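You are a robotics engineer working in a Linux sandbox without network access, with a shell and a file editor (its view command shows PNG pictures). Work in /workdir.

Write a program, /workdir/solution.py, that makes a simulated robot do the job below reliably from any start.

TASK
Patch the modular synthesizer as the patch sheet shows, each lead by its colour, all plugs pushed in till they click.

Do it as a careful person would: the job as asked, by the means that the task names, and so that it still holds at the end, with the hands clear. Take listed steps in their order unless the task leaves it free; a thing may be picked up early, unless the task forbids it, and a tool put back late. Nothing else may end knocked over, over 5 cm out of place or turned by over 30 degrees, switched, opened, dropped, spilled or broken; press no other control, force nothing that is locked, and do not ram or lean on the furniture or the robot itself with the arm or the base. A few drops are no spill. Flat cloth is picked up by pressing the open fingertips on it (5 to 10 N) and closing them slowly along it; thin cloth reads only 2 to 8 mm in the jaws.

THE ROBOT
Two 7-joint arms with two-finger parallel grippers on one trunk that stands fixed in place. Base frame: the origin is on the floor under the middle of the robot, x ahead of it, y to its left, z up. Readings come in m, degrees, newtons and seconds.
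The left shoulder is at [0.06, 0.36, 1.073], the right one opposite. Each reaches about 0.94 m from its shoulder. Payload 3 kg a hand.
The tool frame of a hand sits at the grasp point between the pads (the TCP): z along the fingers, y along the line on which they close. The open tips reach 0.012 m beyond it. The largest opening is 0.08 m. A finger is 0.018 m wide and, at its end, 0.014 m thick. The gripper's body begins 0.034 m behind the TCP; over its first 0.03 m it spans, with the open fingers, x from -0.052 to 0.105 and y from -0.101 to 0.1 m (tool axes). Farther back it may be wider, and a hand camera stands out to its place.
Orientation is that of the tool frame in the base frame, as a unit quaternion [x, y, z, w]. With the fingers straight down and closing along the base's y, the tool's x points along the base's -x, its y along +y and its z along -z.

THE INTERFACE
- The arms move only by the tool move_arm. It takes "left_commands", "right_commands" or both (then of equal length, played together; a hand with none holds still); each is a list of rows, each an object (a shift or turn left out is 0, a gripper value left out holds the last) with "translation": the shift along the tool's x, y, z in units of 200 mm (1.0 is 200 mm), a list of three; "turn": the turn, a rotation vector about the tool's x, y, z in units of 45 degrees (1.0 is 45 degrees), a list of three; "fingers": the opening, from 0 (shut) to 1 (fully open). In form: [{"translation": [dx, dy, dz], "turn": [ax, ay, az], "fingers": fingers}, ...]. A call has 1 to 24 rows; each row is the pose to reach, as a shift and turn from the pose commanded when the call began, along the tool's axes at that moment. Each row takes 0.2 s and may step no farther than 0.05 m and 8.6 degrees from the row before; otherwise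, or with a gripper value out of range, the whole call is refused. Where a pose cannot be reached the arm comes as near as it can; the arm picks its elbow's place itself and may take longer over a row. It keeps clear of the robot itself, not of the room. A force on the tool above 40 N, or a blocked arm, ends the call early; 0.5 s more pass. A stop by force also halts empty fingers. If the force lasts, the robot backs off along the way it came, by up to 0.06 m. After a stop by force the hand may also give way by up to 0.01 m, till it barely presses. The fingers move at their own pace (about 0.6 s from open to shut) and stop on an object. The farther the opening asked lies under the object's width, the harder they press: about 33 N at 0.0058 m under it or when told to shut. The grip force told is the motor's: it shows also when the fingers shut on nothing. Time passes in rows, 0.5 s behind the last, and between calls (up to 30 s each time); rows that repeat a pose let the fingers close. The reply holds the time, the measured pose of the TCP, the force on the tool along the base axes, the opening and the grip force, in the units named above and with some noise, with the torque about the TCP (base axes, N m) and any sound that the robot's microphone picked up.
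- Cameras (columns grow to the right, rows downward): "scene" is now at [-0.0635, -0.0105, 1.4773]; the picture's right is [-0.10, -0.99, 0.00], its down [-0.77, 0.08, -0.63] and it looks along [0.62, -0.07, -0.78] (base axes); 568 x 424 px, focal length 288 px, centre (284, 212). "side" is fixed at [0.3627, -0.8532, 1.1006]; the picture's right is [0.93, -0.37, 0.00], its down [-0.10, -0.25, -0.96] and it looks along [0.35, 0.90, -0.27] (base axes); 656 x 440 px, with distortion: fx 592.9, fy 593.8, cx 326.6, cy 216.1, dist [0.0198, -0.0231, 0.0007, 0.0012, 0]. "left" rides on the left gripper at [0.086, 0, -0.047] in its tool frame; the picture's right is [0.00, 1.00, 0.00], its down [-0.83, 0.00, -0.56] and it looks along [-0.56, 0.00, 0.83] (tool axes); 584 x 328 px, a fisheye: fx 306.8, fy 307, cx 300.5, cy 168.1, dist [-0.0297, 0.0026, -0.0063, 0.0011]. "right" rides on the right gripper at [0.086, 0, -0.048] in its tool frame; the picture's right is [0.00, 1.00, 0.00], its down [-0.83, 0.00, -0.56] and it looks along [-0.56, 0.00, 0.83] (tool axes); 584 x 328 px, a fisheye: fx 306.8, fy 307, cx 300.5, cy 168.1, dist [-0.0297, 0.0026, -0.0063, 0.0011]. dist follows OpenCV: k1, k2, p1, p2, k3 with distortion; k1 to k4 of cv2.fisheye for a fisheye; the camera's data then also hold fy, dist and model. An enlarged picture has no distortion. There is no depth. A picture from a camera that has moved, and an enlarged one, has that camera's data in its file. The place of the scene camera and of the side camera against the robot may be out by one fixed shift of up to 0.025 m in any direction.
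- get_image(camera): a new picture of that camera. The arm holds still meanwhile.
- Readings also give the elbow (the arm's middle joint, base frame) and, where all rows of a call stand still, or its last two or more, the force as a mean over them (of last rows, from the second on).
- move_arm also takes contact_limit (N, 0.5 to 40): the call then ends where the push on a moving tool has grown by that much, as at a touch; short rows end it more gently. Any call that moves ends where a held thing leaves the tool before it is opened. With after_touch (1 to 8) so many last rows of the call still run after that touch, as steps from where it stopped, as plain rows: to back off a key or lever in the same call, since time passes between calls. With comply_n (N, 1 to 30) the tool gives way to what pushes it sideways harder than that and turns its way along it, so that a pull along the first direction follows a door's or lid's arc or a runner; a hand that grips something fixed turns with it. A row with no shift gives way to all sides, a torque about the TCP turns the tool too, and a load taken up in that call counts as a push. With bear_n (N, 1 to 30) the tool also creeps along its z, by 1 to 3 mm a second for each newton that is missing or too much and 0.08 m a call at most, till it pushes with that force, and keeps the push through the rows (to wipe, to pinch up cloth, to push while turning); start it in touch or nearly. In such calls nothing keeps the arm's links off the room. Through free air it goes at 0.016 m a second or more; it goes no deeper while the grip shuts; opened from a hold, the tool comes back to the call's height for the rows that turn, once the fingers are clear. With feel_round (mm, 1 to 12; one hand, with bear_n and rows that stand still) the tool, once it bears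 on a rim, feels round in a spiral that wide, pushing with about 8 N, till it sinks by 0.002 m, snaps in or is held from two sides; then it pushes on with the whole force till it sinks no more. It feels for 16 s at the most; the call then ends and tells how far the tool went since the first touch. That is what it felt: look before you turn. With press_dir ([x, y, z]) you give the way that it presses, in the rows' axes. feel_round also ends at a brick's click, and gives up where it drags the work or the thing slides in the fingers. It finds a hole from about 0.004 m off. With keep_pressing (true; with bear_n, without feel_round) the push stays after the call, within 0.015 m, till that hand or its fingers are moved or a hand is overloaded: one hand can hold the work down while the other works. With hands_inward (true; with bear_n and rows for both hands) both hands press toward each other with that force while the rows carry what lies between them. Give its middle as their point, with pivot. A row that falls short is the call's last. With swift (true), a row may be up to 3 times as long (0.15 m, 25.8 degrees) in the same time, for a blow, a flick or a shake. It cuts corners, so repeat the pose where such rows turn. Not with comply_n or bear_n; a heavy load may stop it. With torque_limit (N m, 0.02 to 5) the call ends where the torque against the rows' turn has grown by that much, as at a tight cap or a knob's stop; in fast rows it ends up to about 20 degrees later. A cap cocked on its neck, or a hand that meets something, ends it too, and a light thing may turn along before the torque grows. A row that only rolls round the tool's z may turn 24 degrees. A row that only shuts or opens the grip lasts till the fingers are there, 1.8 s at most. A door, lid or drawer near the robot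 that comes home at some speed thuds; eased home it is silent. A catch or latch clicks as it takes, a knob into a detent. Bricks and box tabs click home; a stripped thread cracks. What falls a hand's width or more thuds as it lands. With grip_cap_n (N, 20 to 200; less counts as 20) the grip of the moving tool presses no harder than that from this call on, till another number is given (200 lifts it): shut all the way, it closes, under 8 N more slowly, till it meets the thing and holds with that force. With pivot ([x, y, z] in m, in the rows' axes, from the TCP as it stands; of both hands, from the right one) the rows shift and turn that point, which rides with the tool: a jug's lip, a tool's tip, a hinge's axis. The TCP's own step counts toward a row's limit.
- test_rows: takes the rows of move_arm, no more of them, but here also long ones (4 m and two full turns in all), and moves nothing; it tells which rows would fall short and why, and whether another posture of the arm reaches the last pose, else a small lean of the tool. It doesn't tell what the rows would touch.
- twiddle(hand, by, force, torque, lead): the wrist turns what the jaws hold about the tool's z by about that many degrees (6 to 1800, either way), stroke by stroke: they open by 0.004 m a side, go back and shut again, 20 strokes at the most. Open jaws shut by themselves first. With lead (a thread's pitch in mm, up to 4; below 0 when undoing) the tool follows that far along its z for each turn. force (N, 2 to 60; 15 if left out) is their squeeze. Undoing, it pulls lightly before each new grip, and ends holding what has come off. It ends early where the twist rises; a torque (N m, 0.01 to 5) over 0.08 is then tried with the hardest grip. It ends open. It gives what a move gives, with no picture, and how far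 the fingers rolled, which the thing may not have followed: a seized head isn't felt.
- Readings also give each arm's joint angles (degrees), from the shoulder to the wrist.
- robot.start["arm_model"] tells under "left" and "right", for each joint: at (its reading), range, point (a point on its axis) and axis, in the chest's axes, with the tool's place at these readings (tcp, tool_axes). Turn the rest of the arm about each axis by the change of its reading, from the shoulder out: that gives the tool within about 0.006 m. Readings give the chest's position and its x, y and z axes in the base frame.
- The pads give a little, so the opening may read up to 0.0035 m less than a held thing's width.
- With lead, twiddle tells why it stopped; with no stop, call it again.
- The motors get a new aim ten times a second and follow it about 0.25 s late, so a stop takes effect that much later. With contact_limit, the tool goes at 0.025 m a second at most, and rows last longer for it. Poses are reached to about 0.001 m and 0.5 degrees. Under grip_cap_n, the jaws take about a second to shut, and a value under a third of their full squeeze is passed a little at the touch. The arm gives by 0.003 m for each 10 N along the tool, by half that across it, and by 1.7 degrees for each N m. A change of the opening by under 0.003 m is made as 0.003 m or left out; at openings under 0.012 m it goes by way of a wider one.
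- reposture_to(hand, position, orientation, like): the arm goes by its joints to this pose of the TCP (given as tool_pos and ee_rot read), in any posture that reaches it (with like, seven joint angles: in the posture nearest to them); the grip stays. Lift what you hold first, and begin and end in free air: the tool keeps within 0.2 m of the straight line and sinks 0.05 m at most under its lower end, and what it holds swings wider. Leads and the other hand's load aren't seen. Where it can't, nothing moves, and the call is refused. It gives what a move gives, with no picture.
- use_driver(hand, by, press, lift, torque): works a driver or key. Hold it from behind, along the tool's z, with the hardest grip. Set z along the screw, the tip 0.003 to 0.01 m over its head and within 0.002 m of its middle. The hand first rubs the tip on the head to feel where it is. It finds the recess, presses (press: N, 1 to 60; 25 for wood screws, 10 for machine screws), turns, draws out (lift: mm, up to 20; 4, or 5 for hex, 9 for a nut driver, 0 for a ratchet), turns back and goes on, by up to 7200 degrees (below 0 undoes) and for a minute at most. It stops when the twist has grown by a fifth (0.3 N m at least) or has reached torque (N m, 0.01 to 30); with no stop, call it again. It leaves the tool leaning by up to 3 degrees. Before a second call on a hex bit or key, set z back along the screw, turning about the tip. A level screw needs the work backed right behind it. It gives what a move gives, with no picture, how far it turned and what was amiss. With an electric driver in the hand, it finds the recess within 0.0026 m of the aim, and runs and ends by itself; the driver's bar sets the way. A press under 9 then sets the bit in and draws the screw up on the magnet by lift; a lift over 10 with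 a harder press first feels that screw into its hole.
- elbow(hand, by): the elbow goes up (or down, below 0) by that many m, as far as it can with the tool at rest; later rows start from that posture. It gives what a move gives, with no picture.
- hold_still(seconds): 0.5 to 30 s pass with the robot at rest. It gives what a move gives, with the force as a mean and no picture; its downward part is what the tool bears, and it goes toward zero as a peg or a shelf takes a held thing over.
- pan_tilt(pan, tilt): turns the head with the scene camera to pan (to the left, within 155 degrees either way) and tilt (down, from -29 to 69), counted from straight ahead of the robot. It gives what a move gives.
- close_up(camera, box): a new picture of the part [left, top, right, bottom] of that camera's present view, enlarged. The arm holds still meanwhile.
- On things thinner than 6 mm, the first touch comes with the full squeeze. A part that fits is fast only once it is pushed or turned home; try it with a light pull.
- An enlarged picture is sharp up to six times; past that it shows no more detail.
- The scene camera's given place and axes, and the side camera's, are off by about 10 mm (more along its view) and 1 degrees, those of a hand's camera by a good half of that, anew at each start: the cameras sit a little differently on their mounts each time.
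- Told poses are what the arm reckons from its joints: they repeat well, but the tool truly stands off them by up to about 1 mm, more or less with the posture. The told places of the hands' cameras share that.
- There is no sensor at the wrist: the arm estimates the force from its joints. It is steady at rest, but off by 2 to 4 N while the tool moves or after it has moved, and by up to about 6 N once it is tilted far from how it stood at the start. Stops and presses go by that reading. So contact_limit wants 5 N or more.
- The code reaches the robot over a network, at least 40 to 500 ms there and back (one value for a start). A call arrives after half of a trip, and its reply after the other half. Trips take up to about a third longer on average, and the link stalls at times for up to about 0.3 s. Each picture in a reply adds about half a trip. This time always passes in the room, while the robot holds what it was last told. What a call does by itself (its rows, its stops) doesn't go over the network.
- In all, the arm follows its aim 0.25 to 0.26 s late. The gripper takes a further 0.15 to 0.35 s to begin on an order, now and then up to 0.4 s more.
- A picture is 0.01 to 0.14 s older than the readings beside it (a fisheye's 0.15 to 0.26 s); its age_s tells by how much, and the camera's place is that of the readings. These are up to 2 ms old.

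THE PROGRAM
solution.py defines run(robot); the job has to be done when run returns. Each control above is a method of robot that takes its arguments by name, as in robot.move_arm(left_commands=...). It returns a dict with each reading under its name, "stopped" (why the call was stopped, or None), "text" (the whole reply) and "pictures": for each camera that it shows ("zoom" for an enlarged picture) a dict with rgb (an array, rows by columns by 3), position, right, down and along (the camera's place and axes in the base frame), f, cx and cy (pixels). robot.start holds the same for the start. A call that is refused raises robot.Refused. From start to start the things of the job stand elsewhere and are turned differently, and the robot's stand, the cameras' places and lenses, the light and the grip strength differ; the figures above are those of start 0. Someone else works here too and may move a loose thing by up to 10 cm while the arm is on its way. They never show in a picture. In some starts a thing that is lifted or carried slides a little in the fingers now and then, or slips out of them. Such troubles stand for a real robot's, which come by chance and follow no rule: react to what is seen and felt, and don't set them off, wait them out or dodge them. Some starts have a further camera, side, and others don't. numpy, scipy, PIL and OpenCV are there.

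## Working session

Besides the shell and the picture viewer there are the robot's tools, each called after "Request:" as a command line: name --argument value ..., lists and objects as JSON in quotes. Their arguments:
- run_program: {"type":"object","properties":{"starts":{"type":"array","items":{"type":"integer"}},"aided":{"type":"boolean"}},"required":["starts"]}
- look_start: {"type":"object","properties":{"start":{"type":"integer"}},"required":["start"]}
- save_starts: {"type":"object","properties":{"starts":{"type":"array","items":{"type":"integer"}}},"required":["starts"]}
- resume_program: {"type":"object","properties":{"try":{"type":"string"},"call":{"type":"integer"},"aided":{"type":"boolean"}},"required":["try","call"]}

Start 0 reads:
time: 0.0
left_tool_pos: [0.5096, 0.2262, 1.0314]
left_ee_rot: [0.001, 1.0, 0.0, -0.001]
left_contact_force: [0.0, 0.0, 0.0]
left_moment: [0.0, 0.0, 0.0]
left_width: 0.0801
left_gripper_force: 0.1
left_joint angles: [10.4, -10.7, 6.0, 136.8, 1.4, 54.0, 15.4]
left_elbow: [0.08, 0.348, 1.3989]
right_tool_pos: [0.4512, -0.2791, 1.0368]
right_ee_rot: [0.001, 1.0, 0.0, 0.0]
right_contact_force: [0.0, 0.0, 0.0]
right_moment: [0.0, 0.0, 0.0]
right_width: 0.0801
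right_gripper_force: 0.0
right_joint angles: [6.2, -23.7, 5.4, 148.4, 2.6, 55.3, 9.7]
right_elbow: [0.008, -0.358, 1.395]
chest position: [-0.0001, -0.0, 1.073]
chest axes: [[1.0, -0.0004, 0.0], [0.0004, 1.0, 0.0], [0.0, 0.0, 1.0]]
head pan, tilt: [-6.0, 51.2]
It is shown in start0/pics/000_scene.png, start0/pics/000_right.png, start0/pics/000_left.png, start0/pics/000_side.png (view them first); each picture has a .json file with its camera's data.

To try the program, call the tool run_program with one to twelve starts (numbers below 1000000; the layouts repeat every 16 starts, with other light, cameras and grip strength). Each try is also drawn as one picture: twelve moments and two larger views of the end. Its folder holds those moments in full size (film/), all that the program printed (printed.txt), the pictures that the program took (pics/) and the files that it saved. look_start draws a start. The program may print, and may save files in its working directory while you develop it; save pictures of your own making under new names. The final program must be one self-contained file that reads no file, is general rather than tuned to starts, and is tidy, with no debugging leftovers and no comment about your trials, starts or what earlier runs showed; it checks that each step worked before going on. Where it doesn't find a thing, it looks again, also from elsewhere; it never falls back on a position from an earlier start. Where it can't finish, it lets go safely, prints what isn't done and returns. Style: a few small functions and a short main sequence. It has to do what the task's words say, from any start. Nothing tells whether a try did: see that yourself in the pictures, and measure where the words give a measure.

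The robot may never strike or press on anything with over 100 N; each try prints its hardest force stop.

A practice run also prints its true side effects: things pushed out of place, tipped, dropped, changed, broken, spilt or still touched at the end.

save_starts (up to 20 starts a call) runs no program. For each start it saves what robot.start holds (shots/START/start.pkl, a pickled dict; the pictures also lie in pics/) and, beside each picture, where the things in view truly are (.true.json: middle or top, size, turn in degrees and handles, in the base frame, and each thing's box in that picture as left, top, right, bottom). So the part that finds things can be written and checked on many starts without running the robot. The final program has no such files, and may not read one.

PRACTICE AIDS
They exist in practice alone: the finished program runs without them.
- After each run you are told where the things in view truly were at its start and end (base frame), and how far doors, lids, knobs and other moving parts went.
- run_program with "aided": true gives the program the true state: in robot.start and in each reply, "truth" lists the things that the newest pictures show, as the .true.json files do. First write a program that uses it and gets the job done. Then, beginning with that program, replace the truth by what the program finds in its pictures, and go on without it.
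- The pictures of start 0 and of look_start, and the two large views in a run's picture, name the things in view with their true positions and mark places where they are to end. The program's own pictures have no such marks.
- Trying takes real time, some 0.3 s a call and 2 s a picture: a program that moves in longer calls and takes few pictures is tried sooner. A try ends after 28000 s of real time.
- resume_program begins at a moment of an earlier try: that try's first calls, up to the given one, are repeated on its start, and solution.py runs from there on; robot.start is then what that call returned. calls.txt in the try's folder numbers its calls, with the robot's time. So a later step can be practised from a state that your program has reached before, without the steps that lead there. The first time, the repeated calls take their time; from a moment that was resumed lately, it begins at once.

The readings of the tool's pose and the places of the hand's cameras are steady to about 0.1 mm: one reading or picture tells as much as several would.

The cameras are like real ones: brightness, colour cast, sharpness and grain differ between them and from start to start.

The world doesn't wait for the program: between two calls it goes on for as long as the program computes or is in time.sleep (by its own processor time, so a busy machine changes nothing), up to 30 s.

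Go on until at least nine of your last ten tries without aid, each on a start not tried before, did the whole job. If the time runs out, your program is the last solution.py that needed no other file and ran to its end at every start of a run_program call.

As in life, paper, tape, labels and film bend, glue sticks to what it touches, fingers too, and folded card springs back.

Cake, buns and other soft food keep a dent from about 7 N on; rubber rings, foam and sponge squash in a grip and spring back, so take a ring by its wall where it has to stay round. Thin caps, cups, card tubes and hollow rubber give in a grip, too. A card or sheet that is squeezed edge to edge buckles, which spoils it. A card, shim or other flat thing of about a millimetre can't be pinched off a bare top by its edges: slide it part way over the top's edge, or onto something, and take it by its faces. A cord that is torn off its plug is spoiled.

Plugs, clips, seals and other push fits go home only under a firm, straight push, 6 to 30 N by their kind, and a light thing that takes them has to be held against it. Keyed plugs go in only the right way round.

```bash
cd /workdir; ls -laR . | head -60; cat start0/pics/*.json; nproc; free -g; python3 -c "import cv2, scipy, numpy; print(cv2.__version__, scipy.__version__, numpy.__version__)"
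```

```text
.:
total 16
drwxr-xr-x  4 agent agent 4096 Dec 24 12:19 .
drwxr-xr-x 22 root  root  4096 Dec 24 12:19 ..
drwxr-xr-x  2 agent agent 4096 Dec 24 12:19 pics
drwxr-xr-x  3 agent agent 4096 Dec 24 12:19 start0

./pics:
total 8
drwxr-xr-x 2 agent agent 4096 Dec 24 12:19 .
drwxr-xr-x 4 agent agent 4096 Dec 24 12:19 ..

./start0:
total 12
drwxr-xr-x 3 agent agent 4096 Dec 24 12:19 .
drwxr-xr-x 4 agent agent 4096 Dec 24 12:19 ..
drwxr-xr-x 2 agent agent 4096 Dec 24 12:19 pics

./start0/pics:
total 1384
drwxr-xr-x 2 agent agent   4096 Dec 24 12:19 .
drwxr-xr-x 3 agent agent   4096 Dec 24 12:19 ..
-rw-r--r-- 1 agent agent    272 Jan  1  1970 000_left.json
-rw-r--r-- 1 agent agent 261849 Jan  1  1970 000_left.png
-rw-r--r-- 1 agent agent    273 Jan  1  1970 000_right.json
-rw-r--r-- 1 agent agent 285791 Jan  1  1970 000_right.png
-rw-r--r-- 1 agent agent    201 Jan  1  1970 000_scene.json
-rw-r--r-- 1 agent agent 385312 Jan  1  1970 000_scene.png
-rw-r--r-- 1 agent agent    275 Jan  1  1970 000_side.json
-rw-r--r-- 1 agent agent 451061 Jan  1  1970 000_side.png
{"position": [0.4234, 0.2265, 1.0791], "right": [0.0008, 1.0, 0.0011], "down": [0.8281, -0.0014, 0.5605], "along": [0.5605, 0.0005, -0.8281], "f": 306.8, "cx": 300.5, "cy": 168.1, "fy": 307.0, "dist": [-0.0297, 0.0026, -0.0063, 0.0011], "model": "fisheye", "age_s": 0.226}{"position": [0.3648, -0.2794, 1.0845], "right": [0.0004, 1.0, 0.0004], "down": [0.8273, -0.0006, 0.5619], "along": [0.5619, 0.0002, -0.8273], "f": 306.8, "cx": 300.5, "cy": 168.1, "fy": 307.0, "dist": [-0.0297, 0.0026, -0.0063, 0.0011], "model": "fisheye", "age_s": 0.189}{"position": [-0.0635, -0.0105, 1.4773], "right": [-0.1047, -0.9945, 0.0], "down": [-0.7749, 0.0815, -0.6268], "along": [0.6233, -0.0656, -0.7792], "f": 288.4, "cx": 284.0, "cy":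 212.0, "age_s": 0.094}{"position": [0.3627, -0.8532, 1.1006], "right": [0.9299, -0.3679, 0.0], "down": [-0.099, -0.2501, -0.9631], "along": [0.3544, 0.8956, -0.269], "f": 592.9, "cx": 326.6, "cy": 216.1, "fy": 593.8, "dist": [0.0198, -0.0231, 0.0007, 0.0012, 0], "model": "radial", "age_s": 0.093}2
               total        used        free      shared  buff/cache   available
Mem:               3           0           3           0           0           3
Swap:              0           0           0
4.12.0 1.16.1 2.3.5
```

View /workdir/start0/pics/000_scene.png

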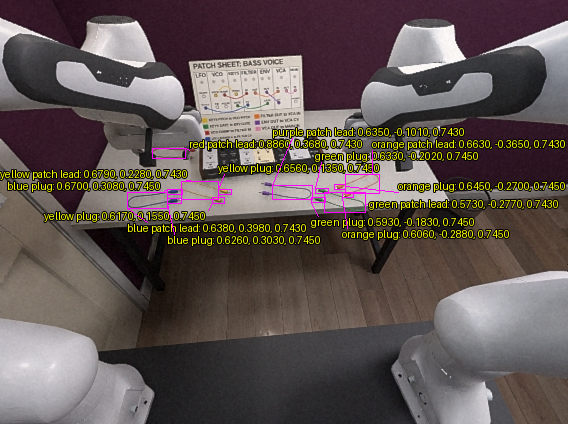

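View /workdir/start0/pics/000_right.png

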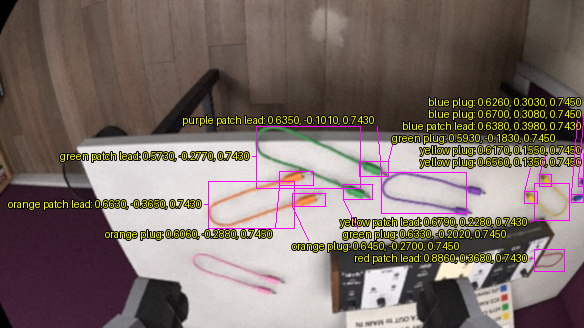

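View /workdir/start0/pics/000_left.png

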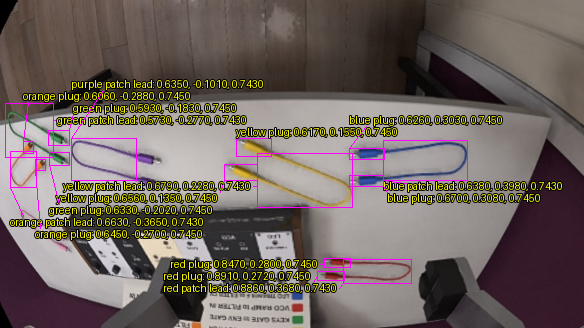

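View /workdir/start0/pics/000_side.png

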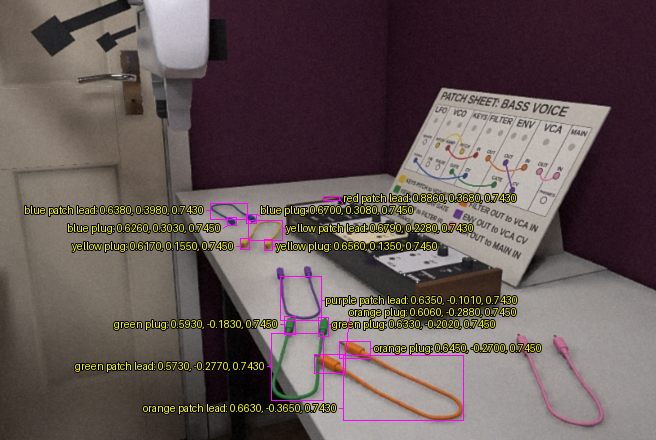

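Request:
save_starts --starts '[0,1,2,3,4,5,6,7,8,9,10,11,12,13,14,15]'

```text
shots/0: start.pkl, pics/000_scene.true.json, pics/000_right.true.json, pics/000_left.true.json, pics/000_side.true.json
shots/1: start.pkl, pics/000_scene.true.json, pics/000_right.true.json, pics/000_left.true.json, pics/000_side.true.json
shots/2: start.pkl, pics/000_scene.true.json, pics/000_right.true.json, pics/000_left.true.json, pics/000_side.true.json
shots/3: start.pkl, pics/000_scene.true.json, pics/000_right.true.json, pics/000_left.true.json, pics/000_side.true.json
shots/4: start.pkl, pics/000_scene.true.json, pics/000_right.true.json, pics/000_left.true.json, pics/000_side.true.json
shots/5: start.pkl, pics/000_scene.true.json, pics/000_right.true.json, pics/000_left.true.json, pics/000_side.true.json
shots/6: start.pkl, pics/000_scene.true.json, pics/000_right.true.json, pics/000_left.true.json, pics/000_side.true.json
shots/7: start.pkl, pics/000_scene.true.json, pics/000_right.true.json, pics/000_left.true.json, pics/000_side.true.json
shots/8: start.pkl, pics/000_scene.true.json, pics/000_right.true.json, pics/000_left.true.json, pics/000_side.true.json
shots/9: start.pkl, pics/000_scene.true.json, pics/000_right.true.json, pics/000_left.true.json, pics/000_side.true.json
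shots/10: start.pkl, pics/000_scene.true.json, pics/000_right.true.json, pics/000_left.true.json, pics/000_side.true.json
shots/11: start.pkl, pics/000_scene.true.json, pics/000_right.true.json, pics/000_left.true.json, pics/000_side.true.json
shots/12: start.pkl, pics/000_scene.true.json, pics/000_right.true.json, pics/000_left.true.json, pics/000_side.true.json
shots/13: start.pkl, pics/000_scene.true.json, pics/000_right.true.json, pics/000_left.true.json, pics/000_side.true.json
shots/14: start.pkl, pics/000_scene.true.json, pics/000_right.true.json, pics/000_left.true.json, pics/000_side.true.json
shots/15: start.pkl, pics/000_scene.true.json, pics/000_right.true.json, pics/000_left.true.json, pics/000_side.true.json
```

```bash
cd /workdir; ls shots/0 shots/0/pics; cat shots/0/pics/000_scene.true.json; echo; cat shots/0/pics/000_side.true.json; echo; python3 -c "
import pickle
d=pickle.load(open('shots/0/start.pkl','rb'))
for k,v in d.items():
    if k=='pictures':
        for c,p in v.items(): print(c,{a:(b.shape if a=='rgb' else b) for a,b in p.items()})
    else: print(k,':',v)
"
```

```text
shots/0:
pics
start.pkl

shots/0/pics:
000_left.json
000_left.png
000_left.true.json
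000_right.json
000_right.png
000_right.true.json
000_scene.json
000_scene.png
000_scene.true.json
000_side.json
000_side.png
000_side.true.json
{"time_s": 0.0, "things": [{"name": "yellow patch lead", "centre": [0.679, 0.228, 0.743], "corners": [[0.666, 0.155, 0.745], [0.718, 0.269, 0.742], [0.689, 0.287, 0.742], [0.627, 0.175, 0.745]], "top_z": 0.745, "box": [181, 181, 218, 199]}, {"name": "yellow plug", "centre": [0.656, 0.135, 0.745], "size": [0.011, 0.011, 0.048], "yaw": -68.0, "tilt": 90, "foot_top_z": [0.74, 0.751], "box": [218, 189, 231, 194]}, {"name": "yellow plug", "centre": [0.617, 0.155, 0.745], "size": [0.011, 0.011, 0.048], "yaw": -167.0, "tilt": 90, "foot_top_z": [0.74, 0.751], "box": [212, 197, 224, 203]}, {"name": "green patch lead", "centre": [0.573, -0.277, 0.743], "corners": [[0.565, -0.336, 0.742], [0.623, -0.222, 0.745], [0.584, -0.203, 0.745], [0.535, -0.324, 0.742]], "top_z": 0.745, "box": [324, 192, 365, 212]}, {"name": "green plug", "centre": [0.593, -0.183, 0.745], "size": [0.011, 0.011, 0.048], "yaw": 15.0, "tilt": 90, "foot_top_z": [0.74, 0.751], "box": [311, 197, 325, 202]}, {"name": "green plug", "centre": [0.633, -0.202, 0.745], "size": [0.011, 0.011, 0.048], "yaw": 5.0, "tilt": 90, "foot_top_z": [0.74, 0.751], "box": [315, 188, 328, 193]}, {"name": "red patch lead", "centre": [0.886, 0.368, 0.743], "corners": [[0.894, 0.294, 0.745], [0.913, 0.415, 0.742], [0.88, 0.425, 0.742], [0.851, 0.302, 0.745]], "top_z": 0.745, "box": [152, 148, 185, 158]}, {"name": "red plug", "centre": [0.891, 0.272, 0.745], "size": [0.011, 0.011, 0.048], "yaw": -150.0, "tilt": 90, "foot_top_z": [0.74, 0.751]}, {"name": "red plug", "centre": [0.847, 0.28, 0.745], "size": [0.011, 0.011, 0.048], "yaw": -150.0, "tilt": 90, "foot_top_z": [0.74, 0.751]}, {"name": "blue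 patch lead", "centre": [0.638, 0.398, 0.743], "corners": [[0.624, 0.325, 0.745], [0.668, 0.33, 0.745], [0.652, 0.452, 0.742], [0.615, 0.447, 0.742]], "top_z": 0.745, "box": [127, 192, 167, 208]}, {"name": "blue plug", "centre": [0.67, 0.308, 0.745], "size": [0.011, 0.011, 0.048], "yaw": -134.0, "tilt": 90, "foot_top_z": [0.74, 0.751], "box": [167, 189, 182, 194]}, {"name": "blue plug", "centre": [0.626, 0.303, 0.745], "size": [0.011, 0.011, 0.048], "yaw": -34.0, "tilt": 90, "foot_top_z": [0.74, 0.751], "box": [167, 198, 181, 203]}, {"name": "orange patch lead", "centre": [0.663, -0.365, 0.743], "corners": [[0.671, -0.421, 0.742], [0.703, -0.409, 0.742], [0.654, -0.29, 0.745], [0.614, -0.309, 0.745]], "top_z": 0.745, "box": [345, 174, 379, 193]}, {"name": "orange plug", "centre": [0.606, -0.288, 0.745], "size": [0.011, 0.011, 0.048], "yaw": 62.0, "tilt": 90, "foot_top_z": [0.74, 0.751], "box": [342, 192, 353, 197]}, {"name": "orange plug", "centre": [0.645, -0.27, 0.745], "size": [0.011, 0.011, 0.048], "yaw": 64.0, "tilt": 90, "foot_top_z": [0.74, 0.751], "box": [334, 184, 345, 189]}, {"name": "purple patch lead", "centre": [0.635, -0.101, 0.743], "corners": [[0.639, -0.161, 0.742], [0.673, -0.037, 0.745], [0.63, -0.027, 0.745], [0.607, -0.15, 0.742]], "top_z": 0.745, "box": [272, 185, 312, 199]}]}
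{"time_s": 0.0, "things": [{"name": "yellow patch lead", "centre": [0.679, 0.228, 0.743], "corners": [[0.666, 0.155, 0.745], [0.718, 0.269, 0.742], [0.689, 0.287, 0.742], [0.627, 0.175, 0.745]], "top_z": 0.745, "box": [248, 220, 282, 240]}, {"name": "yellow plug", "centre": [0.656, 0.135, 0.745], "size": [0.011, 0.011, 0.048], "yaw": -68.0, "tilt": 90, "foot_top_z": [0.74, 0.751], "box": [264, 239, 272, 250]}, {"name": "yellow plug", "centre": [0.617, 0.155, 0.745], "size": [0.011, 0.011, 0.048], "yaw": -167.0, "tilt": 90, "foot_top_z": [0.74, 0.751], "box": [240, 238, 249, 249]}, {"name": "green patch lead", "centre": [0.573, -0.277, 0.743], "corners": [[0.565, -0.336, 0.742], [0.623, -0.222, 0.745], [0.584, -0.203, 0.745], [0.535, -0.324, 0.742]], "top_z": 0.745, "box": [271, 333, 323, 400]}, {"name": "green plug", "centre": [0.593, -0.183, 0.745], "size": [0.011, 0.011, 0.048], "yaw": 15.0, "tilt": 90, "foot_top_z": [0.74, 0.751], "box": [284, 316, 295, 334]}, {"name": "green plug", "centre": [0.633, -0.202, 0.745], "size": [0.011, 0.011, 0.048], "yaw": 5.0, "tilt": 90, "foot_top_z": [0.74, 0.751], "box": [318, 317, 328, 336]}, {"name": "red patch lead", "centre": [0.886, 0.368, 0.743], "corners": [[0.894, 0.294, 0.745], [0.913, 0.415, 0.742], [0.88, 0.425, 0.742], [0.851, 0.302, 0.745]], "top_z": 0.745, "box": [323, 196, 339, 200]}, {"name": "red plug", "centre": [0.891, 0.272, 0.745], "size": [0.011, 0.011, 0.048], "yaw": -150.0, "tilt": 90, "foot_top_z": [0.74, 0.751]}, {"name": "red plug", "centre": [0.847, 0.28, 0.745], "size": [0.011, 0.011, 0.048], "yaw": -150.0, "tilt": 90, "foot_top_z": [0.74, 0.751]}, {"name": "blue patch lead", "centre": [0.638, 0.398, 0.743], "corners": [[0.624, 0.325, 0.745], [0.668, 0.33, 0.745], [0.652, 0.452, 0.742], [0.615, 0.447, 0.742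]], "top_z": 0.745, "box": [210, 203, 247, 219]}, {"name": "blue plug", "centre": [0.67, 0.308, 0.745], "size": [0.011, 0.011, 0.048], "yaw": -134.0, "tilt": 90, "foot_top_z": [0.74, 0.751], "box": [246, 214, 256, 223]}, {"name": "blue plug", "centre": [0.626, 0.303, 0.745], "size": [0.011, 0.011, 0.048], "yaw": -34.0, "tilt": 90, "foot_top_z": [0.74, 0.751], "box": [227, 217, 236, 225]}, {"name": "orange patch lead", "centre": [0.663, -0.365, 0.743], "corners": [[0.671, -0.421, 0.742], [0.703, -0.409, 0.742], [0.654, -0.29, 0.745], [0.614, -0.309, 0.745]], "top_z": 0.745, "box": [343, 355, 463, 420]}, {"name": "orange plug", "centre": [0.606, -0.288, 0.745], "size": [0.011, 0.011, 0.048], "yaw": 62.0, "tilt": 90, "foot_top_z": [0.74, 0.751], "box": [314, 354, 345, 373]}, {"name": "orange plug", "centre": [0.645, -0.27, 0.745], "size": [0.011, 0.011, 0.048], "yaw": 64.0, "tilt": 90, "foot_top_z": [0.74, 0.751], "box": [339, 341, 370, 358]}, {"name": "purple patch lead", "centre": [0.635, -0.101, 0.743], "corners": [[0.639, -0.161, 0.742], [0.673, -0.037, 0.745], [0.63, -0.027, 0.745], [0.607, -0.15, 0.742]], "top_z": 0.745, "box": [280, 276, 321, 320]}]}
stopped : None
text : time: 0.0
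left_tool_pos: [0.5096, 0.2262, 1.0314]
left_ee_rot: [0.001, 1.0, 0.0, -0.001]
left_contact_force: [0.0, 0.0, 0.0]
left_moment: [0.0, 0.0, 0.0]
left_width: 0.0801
left_gripper_force: 0.1
left_joint angles: [10.4, -10.7, 6.0, 136.8, 1.4, 54.0, 15.4]
left_elbow: [0.08, 0.348, 1.3989]
right_tool_pos: [0.4512, -0.2791, 1.0368]
right_ee_rot: [0.001, 1.0, 0.0, 0.0]
right_contact_force: [0.0, 0.0, 0.0]
right_moment: [0.0, 0.0, 0.0]
right_width: 0.0801
right_gripper_force: 0.0
right_joint angles: [6.2, -23.7, 5.4, 148.4, 2.6, 55.3, 9.7]
right_elbow: [0.008, -0.358, 1.395]
chest position: [-0.0001, -0.0, 1.073]
chest axes: [[1.0, -0.0004, 0.0], [0.0004, 1.0, 0.0], [0.0, 0.0, 1.0]]
head pan, tilt: [-6.0, 51.2]
time : 0.0
left_tool_pos : [0.5096, 0.2262, 1.0314]
left_ee_rot : [0.001, 1.0, 0.0, -0.001]
left_contact_force : [0.0, 0.0, 0.0]
left_moment : [0.0, 0.0, 0.0]
left_width : 0.0801
left_gripper_force : 0.1
left_joint angles : [10.4, -10.7, 6.0, 136.8, 1.4, 54.0, 15.4]
left_elbow : [0.08, 0.348, 1.3989]
right_tool_pos : [0.4512, -0.2791, 1.0368]
right_ee_rot : [0.001, 1.0, 0.0, 0.0]
right_contact_force : [0.0, 0.0, 0.0]
right_moment : [0.0, 0.0, 0.0]
right_width : 0.0801
right_gripper_force : 0.0
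right_joint angles : [6.2, -23.7, 5.4, 148.4, 2.6, 55.3, 9.7]
right_elbow : [0.008, -0.358, 1.395]
chest position : [-0.0001, -0.0, 1.073]
chest axes : [[1.0, -0.0004, 0.0], [0.0004, 1.0, 0.0], [0.0, 0.0, 1.0]]
head pan, tilt : [-6.0, 51.2]
scene {'position': array([-0.0635, -0.0105,  1.4773]), 'right': array([-0.1047, -0.9945,  0.    ]), 'down': array([-0.7749,  0.0815, -0.6268]), 'along': array([ 0.6233, -0.0656, -0.7792]), 'f': 288.4, 'cx': 284.0, 'cy': 212.0, 'age_s': 0.094, 'rgb': (424, 568, 3)}
right {'position': array([ 0.3648, -0.2794,  1.0845]), 'right': array([4.e-04, 1.e+00, 4.e-04]), 'down': array([ 8.273e-01, -6.000e-04,  5.619e-01]), 'along': array([ 5.619e-01,  2.000e-04, -8.273e-01]), 'f': 306.8, 'cx': 300.5, 'cy': 168.1, 'fy': 307.0, 'dist': array([-0.0297,  0.0026, -0.0063,  0.0011]), 'model': 'fisheye', 'age_s': 0.189, 'rgb': (328, 584, 3)}
left {'position': array([0.4234, 0.2265, 1.0791]), 'right': array([8.0e-04, 1.0e+00, 1.1e-03]), 'down': array([ 0.8281, -0.0014,  0.5605]), 'along': array([ 5.605e-01,  5.000e-04, -8.281e-01]), 'f': 306.8, 'cx': 300.5, 'cy': 168.1, 'fy': 307.0, 'dist': array([-0.0297,  0.0026, -0.0063,  0.0011]), 'model': 'fisheye', 'age_s': 0.226, 'rgb': (328, 584, 3)}
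side {'position': array([ 0.3627, -0.8532,  1.1006]), 'right': array([ 0.9299, -0.3679,  0.    ]), 'down': array([-0.099 , -0.2501, -0.9631]), 'along': array([ 0.3544,  0.8956, -0.269 ]), 'f': 592.9, 'cx': 326.6, 'cy': 216.1, 'fy': 593.8, 'dist': array([ 0.0198, -0.0231,  0.0007,  0.0012,  0.    ]), 'model': 'radial', 'age_s': 0.093, 'rgb': (440, 656, 3)}
arm_model : {'left': {'at': [10.38, -10.7, 6.02, 136.81, 1.37, 53.97, 15.41], 'range': [[-164.0, 164.0], [-99.0, 99.0], [-164.0, 164.0], [6.0, 174.0], [-164.0, 164.0], [-33.0, 179.0], [-209.0, 119.0]], 'point': [[0.06, 0.36, 0.0], [0.06, 0.36, 0.0], [0.0023, 0.3706, 0.3105], [0.08, 0.3475, 0.3257], [0.4252, 0.2499, 0.1657], [0.4252, 0.2499, 0.1657], [0.5097, 0.2265, 0.0585]], 'axis': [[0.0, 0.0, -1.0], [0.1802, 0.9836, 0.0], [0.1826, -0.0335, -0.9826], [0.2806, 0.9596, 0.0195], [-0.7781, 0.2155, 0.5901], [0.2671, 0.9637, 0.0002], [0.0022, -0.0008, 1.0]], 'slides': [False, False, False, False, False, False, False], 'tcp': [0.5095, 0.2265, -0.0415], 'tool_axes': [[-1.0, 0.0014, 0.0022], [0.0014, 1.0, 0.0008], [-0.0022, 0.0008, -1.0]]}, 'right': {'at': [6.18, -23.69, 5.38, 148.39, 2.64, 55.27, 9.67], 'range': [[-164.0, 164.0], [-99.0, 99.0], [-164.0, 164.0], [6.0, 174.0], [-164.0, 164.0], [-33.0, 179.0], [-209.0, 119.0]], 'point': [[0.06, -0.36, 0.0], [0.06, -0.36, 0.0], [-0.0662, -0.3737, 0.2894], [0.0077, -0.3579, 0.3224], [0.3645, -0.2936, 0.1711], [0.3645, -0.2936, 0.1711], [0.4512, -0.2789, 0.064]], 'axis': [[0.0, 0.0, 1.0], [-0.1077, 0.9942, 0.0], [-0.3994, -0.0433, 0.9158], [-0.1926, 0.9805, -0.0377], [0.8099, 0.1372, -0.5703], [-0.1669, 0.986, 0.0001], [-0.0006, 0.0, -1.0]], 'slides': [False, False, False, False, False, False, False], 'tcp': [0.4511, -0.2789, -0.036], 'tool_axes': [[-1.0, 0.0011, 0.0006], [0.0011,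 1.0, 0.0], [-0.0006, 0.0, -1.0]]}}
```

```bash
cd /workdir; mkdir -p v; python3 -c "
import pickle, numpy as np, cv2, json
ims=[];sd=[]
for s in range(16):
    d=pickle.load(open(f'shots/{s}/start.pkl','rb'))
    P=d['pictures']
    print(s,list(P), d['left_tool_pos'], d['right_tool_pos'], d['head pan, tilt'], d['chest position'], d['chest axes'][0], [(c,P[c]['rgb'].shape[:2],P[c]['f']) for c in P])
    im=P['scene']['rgb']; im=cv2.resize(im,(568,424)); ims.append(im)
    if 'side' in P: sd.append(cv2.resize(P['side']['rgb'],(656,440)))
for k in range(2):
    g=np.vstack([np.hstack(ims[8*k+i*3:8*k+min(8,i*3+3)]+([ims[0]*0] if i==2 else [])) for i in range(3)])
    cv2.imwrite(f'v/scene{k}.png',g[...,::-1])
for k in range(4):
    g=np.vstack([np.hstack(sd[4*k+i*2:4*k+i*2+2]) for i in range(2)])
    cv2.imwrite(f'v/side{k}.png',g[...,::-1])
"; for s in 0 1 2 3 4 5 6 7 8 9 10 11 12 13 14 15; do python3 -c "
import json,glob
n=set()
for f in glob.glob('shots/$s/pics/*.true.json'):
    for t in json.load(open(f))['things']: n.add(t['name'])
print($s,sorted(n))"; done
```

```text
0 ['scene', 'right', 'left', 'side'] [0.5096, 0.2262, 1.0314] [0.4512, -0.2791, 1.0368] [-6.0, 51.2] [-0.0001, -0.0, 1.073] [1.0, -0.0004, 0.0] [('scene', (424, 568), 288.4), ('right', (328, 584), 306.8), ('left', (328, 584), 306.8), ('side', (440, 656), 592.9)]
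1 ['scene', 'right', 'left', 'side'] [0.5079, 0.2148, 1.0032] [0.6119, -0.2904, 1.0581] [8.6, 46.1] [0.0001, 0.0001, 1.073] [1.0, -0.0004, 0.0] [('scene', (424, 568), 229.3), ('right', (328, 584), 306.8), ('left', (328, 584), 306.8), ('side', (440, 656), 592.9)]
2 ['scene', 'right', 'left', 'side'] [0.4819, 0.2858, 1.007] [0.5015, -0.1394, 1.0653] [9.9, 45.2] [0.0, -0.0002, 1.0729] [1.0, 0.0, 0.0] [('scene', (424, 568), 215.2), ('right', (328, 584), 306.8), ('left', (328, 584), 306.8), ('side', (440, 656), 578.8)]
3 ['scene', 'right', 'left', 'side'] [0.6048, 0.2337, 1.0246] [0.579, -0.233, 1.0077] [-3.3, 44.8] [0.0001, 0.0, 1.073] [1.0, -0.0004, 0.0] [('scene', (424, 568), 229.6), ('right', (328, 584), 306.8), ('left', (328, 584), 306.8), ('side', (440, 656), 592.9)]
4 ['scene', 'right', 'left', 'side'] [0.645, 0.1412, 1.0265] [0.5225, -0.3844, 1.0552] [-6.3, 45.3] [0.0, 0.0001, 1.073] [1.0, 0.0, 0.0] [('scene', (424, 568), 262.1), ('right', (328, 584), 306.8), ('left', (328, 584), 306.8), ('side', (440, 656), 592.9)]
5 ['scene', 'right', 'left', 'side'] [0.5394, 0.1457, 1.0678] [0.586, -0.3765, 0.9984] [-1.2, 48.0] [0.0, 0.0001, 1.073] [1.0, 0.0, 0.0] [('scene', (424, 568), 262.4), ('right', (328, 584), 306.8), ('left', (328, 584), 306.8), ('side', (440, 656), 592.9)]
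6 ['scene', 'right', 'left', 'side'] [0.4799, 0.0702, 1.0314] [0.519, -0.28, 1.0883] [-0.1, 43.9] [-0.0001, -0.0, 1.073] [1.0, -0.0004, 0.0] [('scene', (424, 568), 230.7), ('right', (328, 584), 306.8), ('left', (328, 584), 306.8), ('side', (440, 656), 592.9)]
7 ['scene', 'right', 'left', 'side'] [0.4877, 0.1739, 1.0022] [0.5967, -0.2688, 1.0769] [1.5, 44.1] [0.0001, -0.0001, 1.0729] [1.0, -0.0004, 0.0] [('scene', (424, 568), 263.9), ('right', (328, 584), 306.8), ('left', (328, 584), 306.8), ('side', (440, 656), 592.9)]
8 ['scene', 'right', 'left', 'side'] [0.6075, 0.3222, 1.0257] [0.5327, -0.1844, 1.0495] [4.6, 44.7] [0.0001, 0.0001, 1.0731] [1.0, -0.0004, 0.0] [('scene', (424, 568), 271.4), ('right', (328, 584), 306.8), ('left', (328, 584), 306.8), ('side', (440, 656), 592.9)]
9 ['scene', 'right', 'left', 'side'] [0.5889, 0.233, 1.0256] [0.639, -0.2791, 1.016] [3.1, 43.3] [-0.0001, 0.0001, 1.073] [1.0, -0.0004, 0.0] [('scene', (424, 568), 267.3), ('right', (328, 584), 306.8), ('left', (328, 584), 306.8), ('side', (440, 656), 592.9)]
10 ['scene', 'right', 'left', 'side'] [0.5255, 0.3202, 1.0701] [0.5594, -0.2054, 1.0431] [5.3, 44.5] [-0.0, 0.0001, 1.073] [1.0, -0.0004, 0.0] [('scene', (424, 568), 223.0), ('right', (328, 584), 306.8), ('left', (328, 584), 306.8), ('side', (440, 656), 592.9)]
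11 ['scene', 'right', 'left', 'side'] [0.527, 0.1712, 1.0104] [0.4782, -0.2899, 1.075] [-3.9, 45.6] [0.0, 0.0, 1.073] [1.0, -0.0004, 0.0] [('scene', (424, 568), 213.3), ('right', (328, 584), 306.8), ('left', (328, 584), 306.8), ('side', (440, 656), 592.9)]
12 ['scene', 'right', 'left', 'side'] [0.4638, 0.2495, 1.108] [0.6669, -0.2063, 1.1007] [-1.1, 45.5] [0.0, 0.0002, 1.0729] [1.0, -0.0004, 0.0] [('scene', (424, 568), 251.2), ('right', (328, 584), 306.8), ('left', (328, 584), 306.8), ('side', (440, 656), 583.8)]
13 ['scene', 'right', 'left', 'side'] [0.5992, 0.2615, 1.0698] [0.5827, -0.2909, 1.0673] [-0.9, 44.4] [-0.0, 0.0001, 1.0729] [1.0, -0.0004, 0.0] [('scene', (424, 568), 250.0), ('right', (328, 584), 306.8), ('left', (328, 584), 306.8), ('side', (440, 656), 579.6)]
14 ['scene', 'right', 'left', 'side'] [0.6675, 0.2016, 1.0449] [0.5779, -0.338, 1.0636] [-7.8, 44.8] [-0.0, 0.0001, 1.0731] [1.0, -0.0004, 0.0] [('scene', (424, 568), 236.6), ('right', (328, 584), 306.8), ('left', (328, 584), 306.8), ('side', (440, 656), 592.9)]
15 ['scene', 'right', 'left', 'side'] [0.6077, 0.2548, 1.0558] [0.5772, -0.1834, 1.0079] [3.3, 45.8] [-0.0, 0.0001, 1.0729] [1.0, 0.0, 0.0] [('scene', (424, 568), 259.0), ('right', (328, 584), 306.8), ('left', (328, 584), 306.8), ('side', (440, 656), 585.8)]
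0 ['blue patch lead', 'blue plug', 'green patch lead', 'green plug', 'orange patch lead', 'orange plug', 'purple patch lead', 'red patch lead', 'red plug', 'yellow patch lead', 'yellow plug']
1 ['blue patch lead', 'blue plug', 'green patch lead', 'green plug', 'orange patch lead', 'orange plug', 'purple patch lead', 'red patch lead', 'red plug', 'yellow patch lead', 'yellow plug']
2 ['blue patch lead', 'blue plug', 'green patch lead', 'green plug', 'orange patch lead', 'orange plug', 'purple patch lead', 'red patch lead', 'red plug', 'yellow patch lead', 'yellow plug']
3 ['blue patch lead', 'blue plug', 'green patch lead', 'green plug', 'orange patch lead', 'orange plug', 'purple patch lead', 'red patch lead', 'red plug', 'yellow patch lead', 'yellow plug']
4 ['blue patch lead', 'blue plug', 'green patch lead', 'green plug', 'orange patch lead', 'orange plug', 'purple patch lead', 'red patch lead', 'red plug', 'yellow patch lead', 'yellow plug']
5 ['blue patch lead', 'blue plug', 'green patch lead', 'green plug', 'orange patch lead', 'orange plug', 'purple patch lead', 'red patch lead', 'red plug', 'yellow patch lead', 'yellow plug']
6 ['blue patch lead', 'blue plug', 'green patch lead', 'green plug', 'orange patch lead', 'orange plug', 'purple patch lead', 'red patch lead', 'red plug', 'yellow patch lead', 'yellow plug']
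7 ['blue patch lead', 'blue plug', 'green patch lead', 'green plug', 'orange patch lead', 'orange plug', 'purple patch lead', 'red patch lead', 'red plug', 'yellow patch lead', 'yellow plug']
8 ['blue patch lead', 'blue plug', 'green patch lead', 'green plug', 'orange patch lead', 'orange plug', 'purple patch lead', 'red patch lead', 'red plug', 'yellow patch lead', 'yellow plug']
9 ['blue patch lead', 'blue plug', 'green patch lead', 'green plug', 'orange patch lead', 'orange plug', 'purple patch lead', 'red patch lead', 'red plug', 'yellow patch lead', 'yellow plug']
10 ['blue patch lead', 'blue plug', 'green patch lead', 'green plug', 'orange patch lead', 'orange plug', 'purple patch lead', 'red patch lead', 'red plug', 'yellow patch lead', 'yellow plug']
11 ['blue patch lead', 'blue plug', 'green patch lead', 'green plug', 'orange patch lead', 'orange plug', 'purple patch lead', 'red patch lead', 'red plug', 'yellow patch lead', 'yellow plug']
12 ['blue patch lead', 'blue plug', 'green patch lead', 'green plug', 'orange patch lead', 'orange plug', 'purple patch lead', 'red patch lead', 'red plug', 'yellow patch lead', 'yellow plug']
13 ['blue patch lead', 'blue plug', 'green patch lead', 'green plug', 'orange patch lead', 'orange plug', 'purple patch lead', 'red patch lead', 'red plug', 'yellow patch lead', 'yellow plug']
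14 ['blue patch lead', 'blue plug', 'green patch lead', 'green plug', 'orange patch lead', 'orange plug', 'purple patch lead', 'red patch lead', 'red plug', 'yellow patch lead', 'yellow plug']
15 ['blue patch lead', 'blue plug', 'green patch lead', 'green plug', 'orange patch lead', 'orange plug', 'purple patch lead', 'red patch lead', 'red plug', 'yellow patch lead', 'yellow plug']
```

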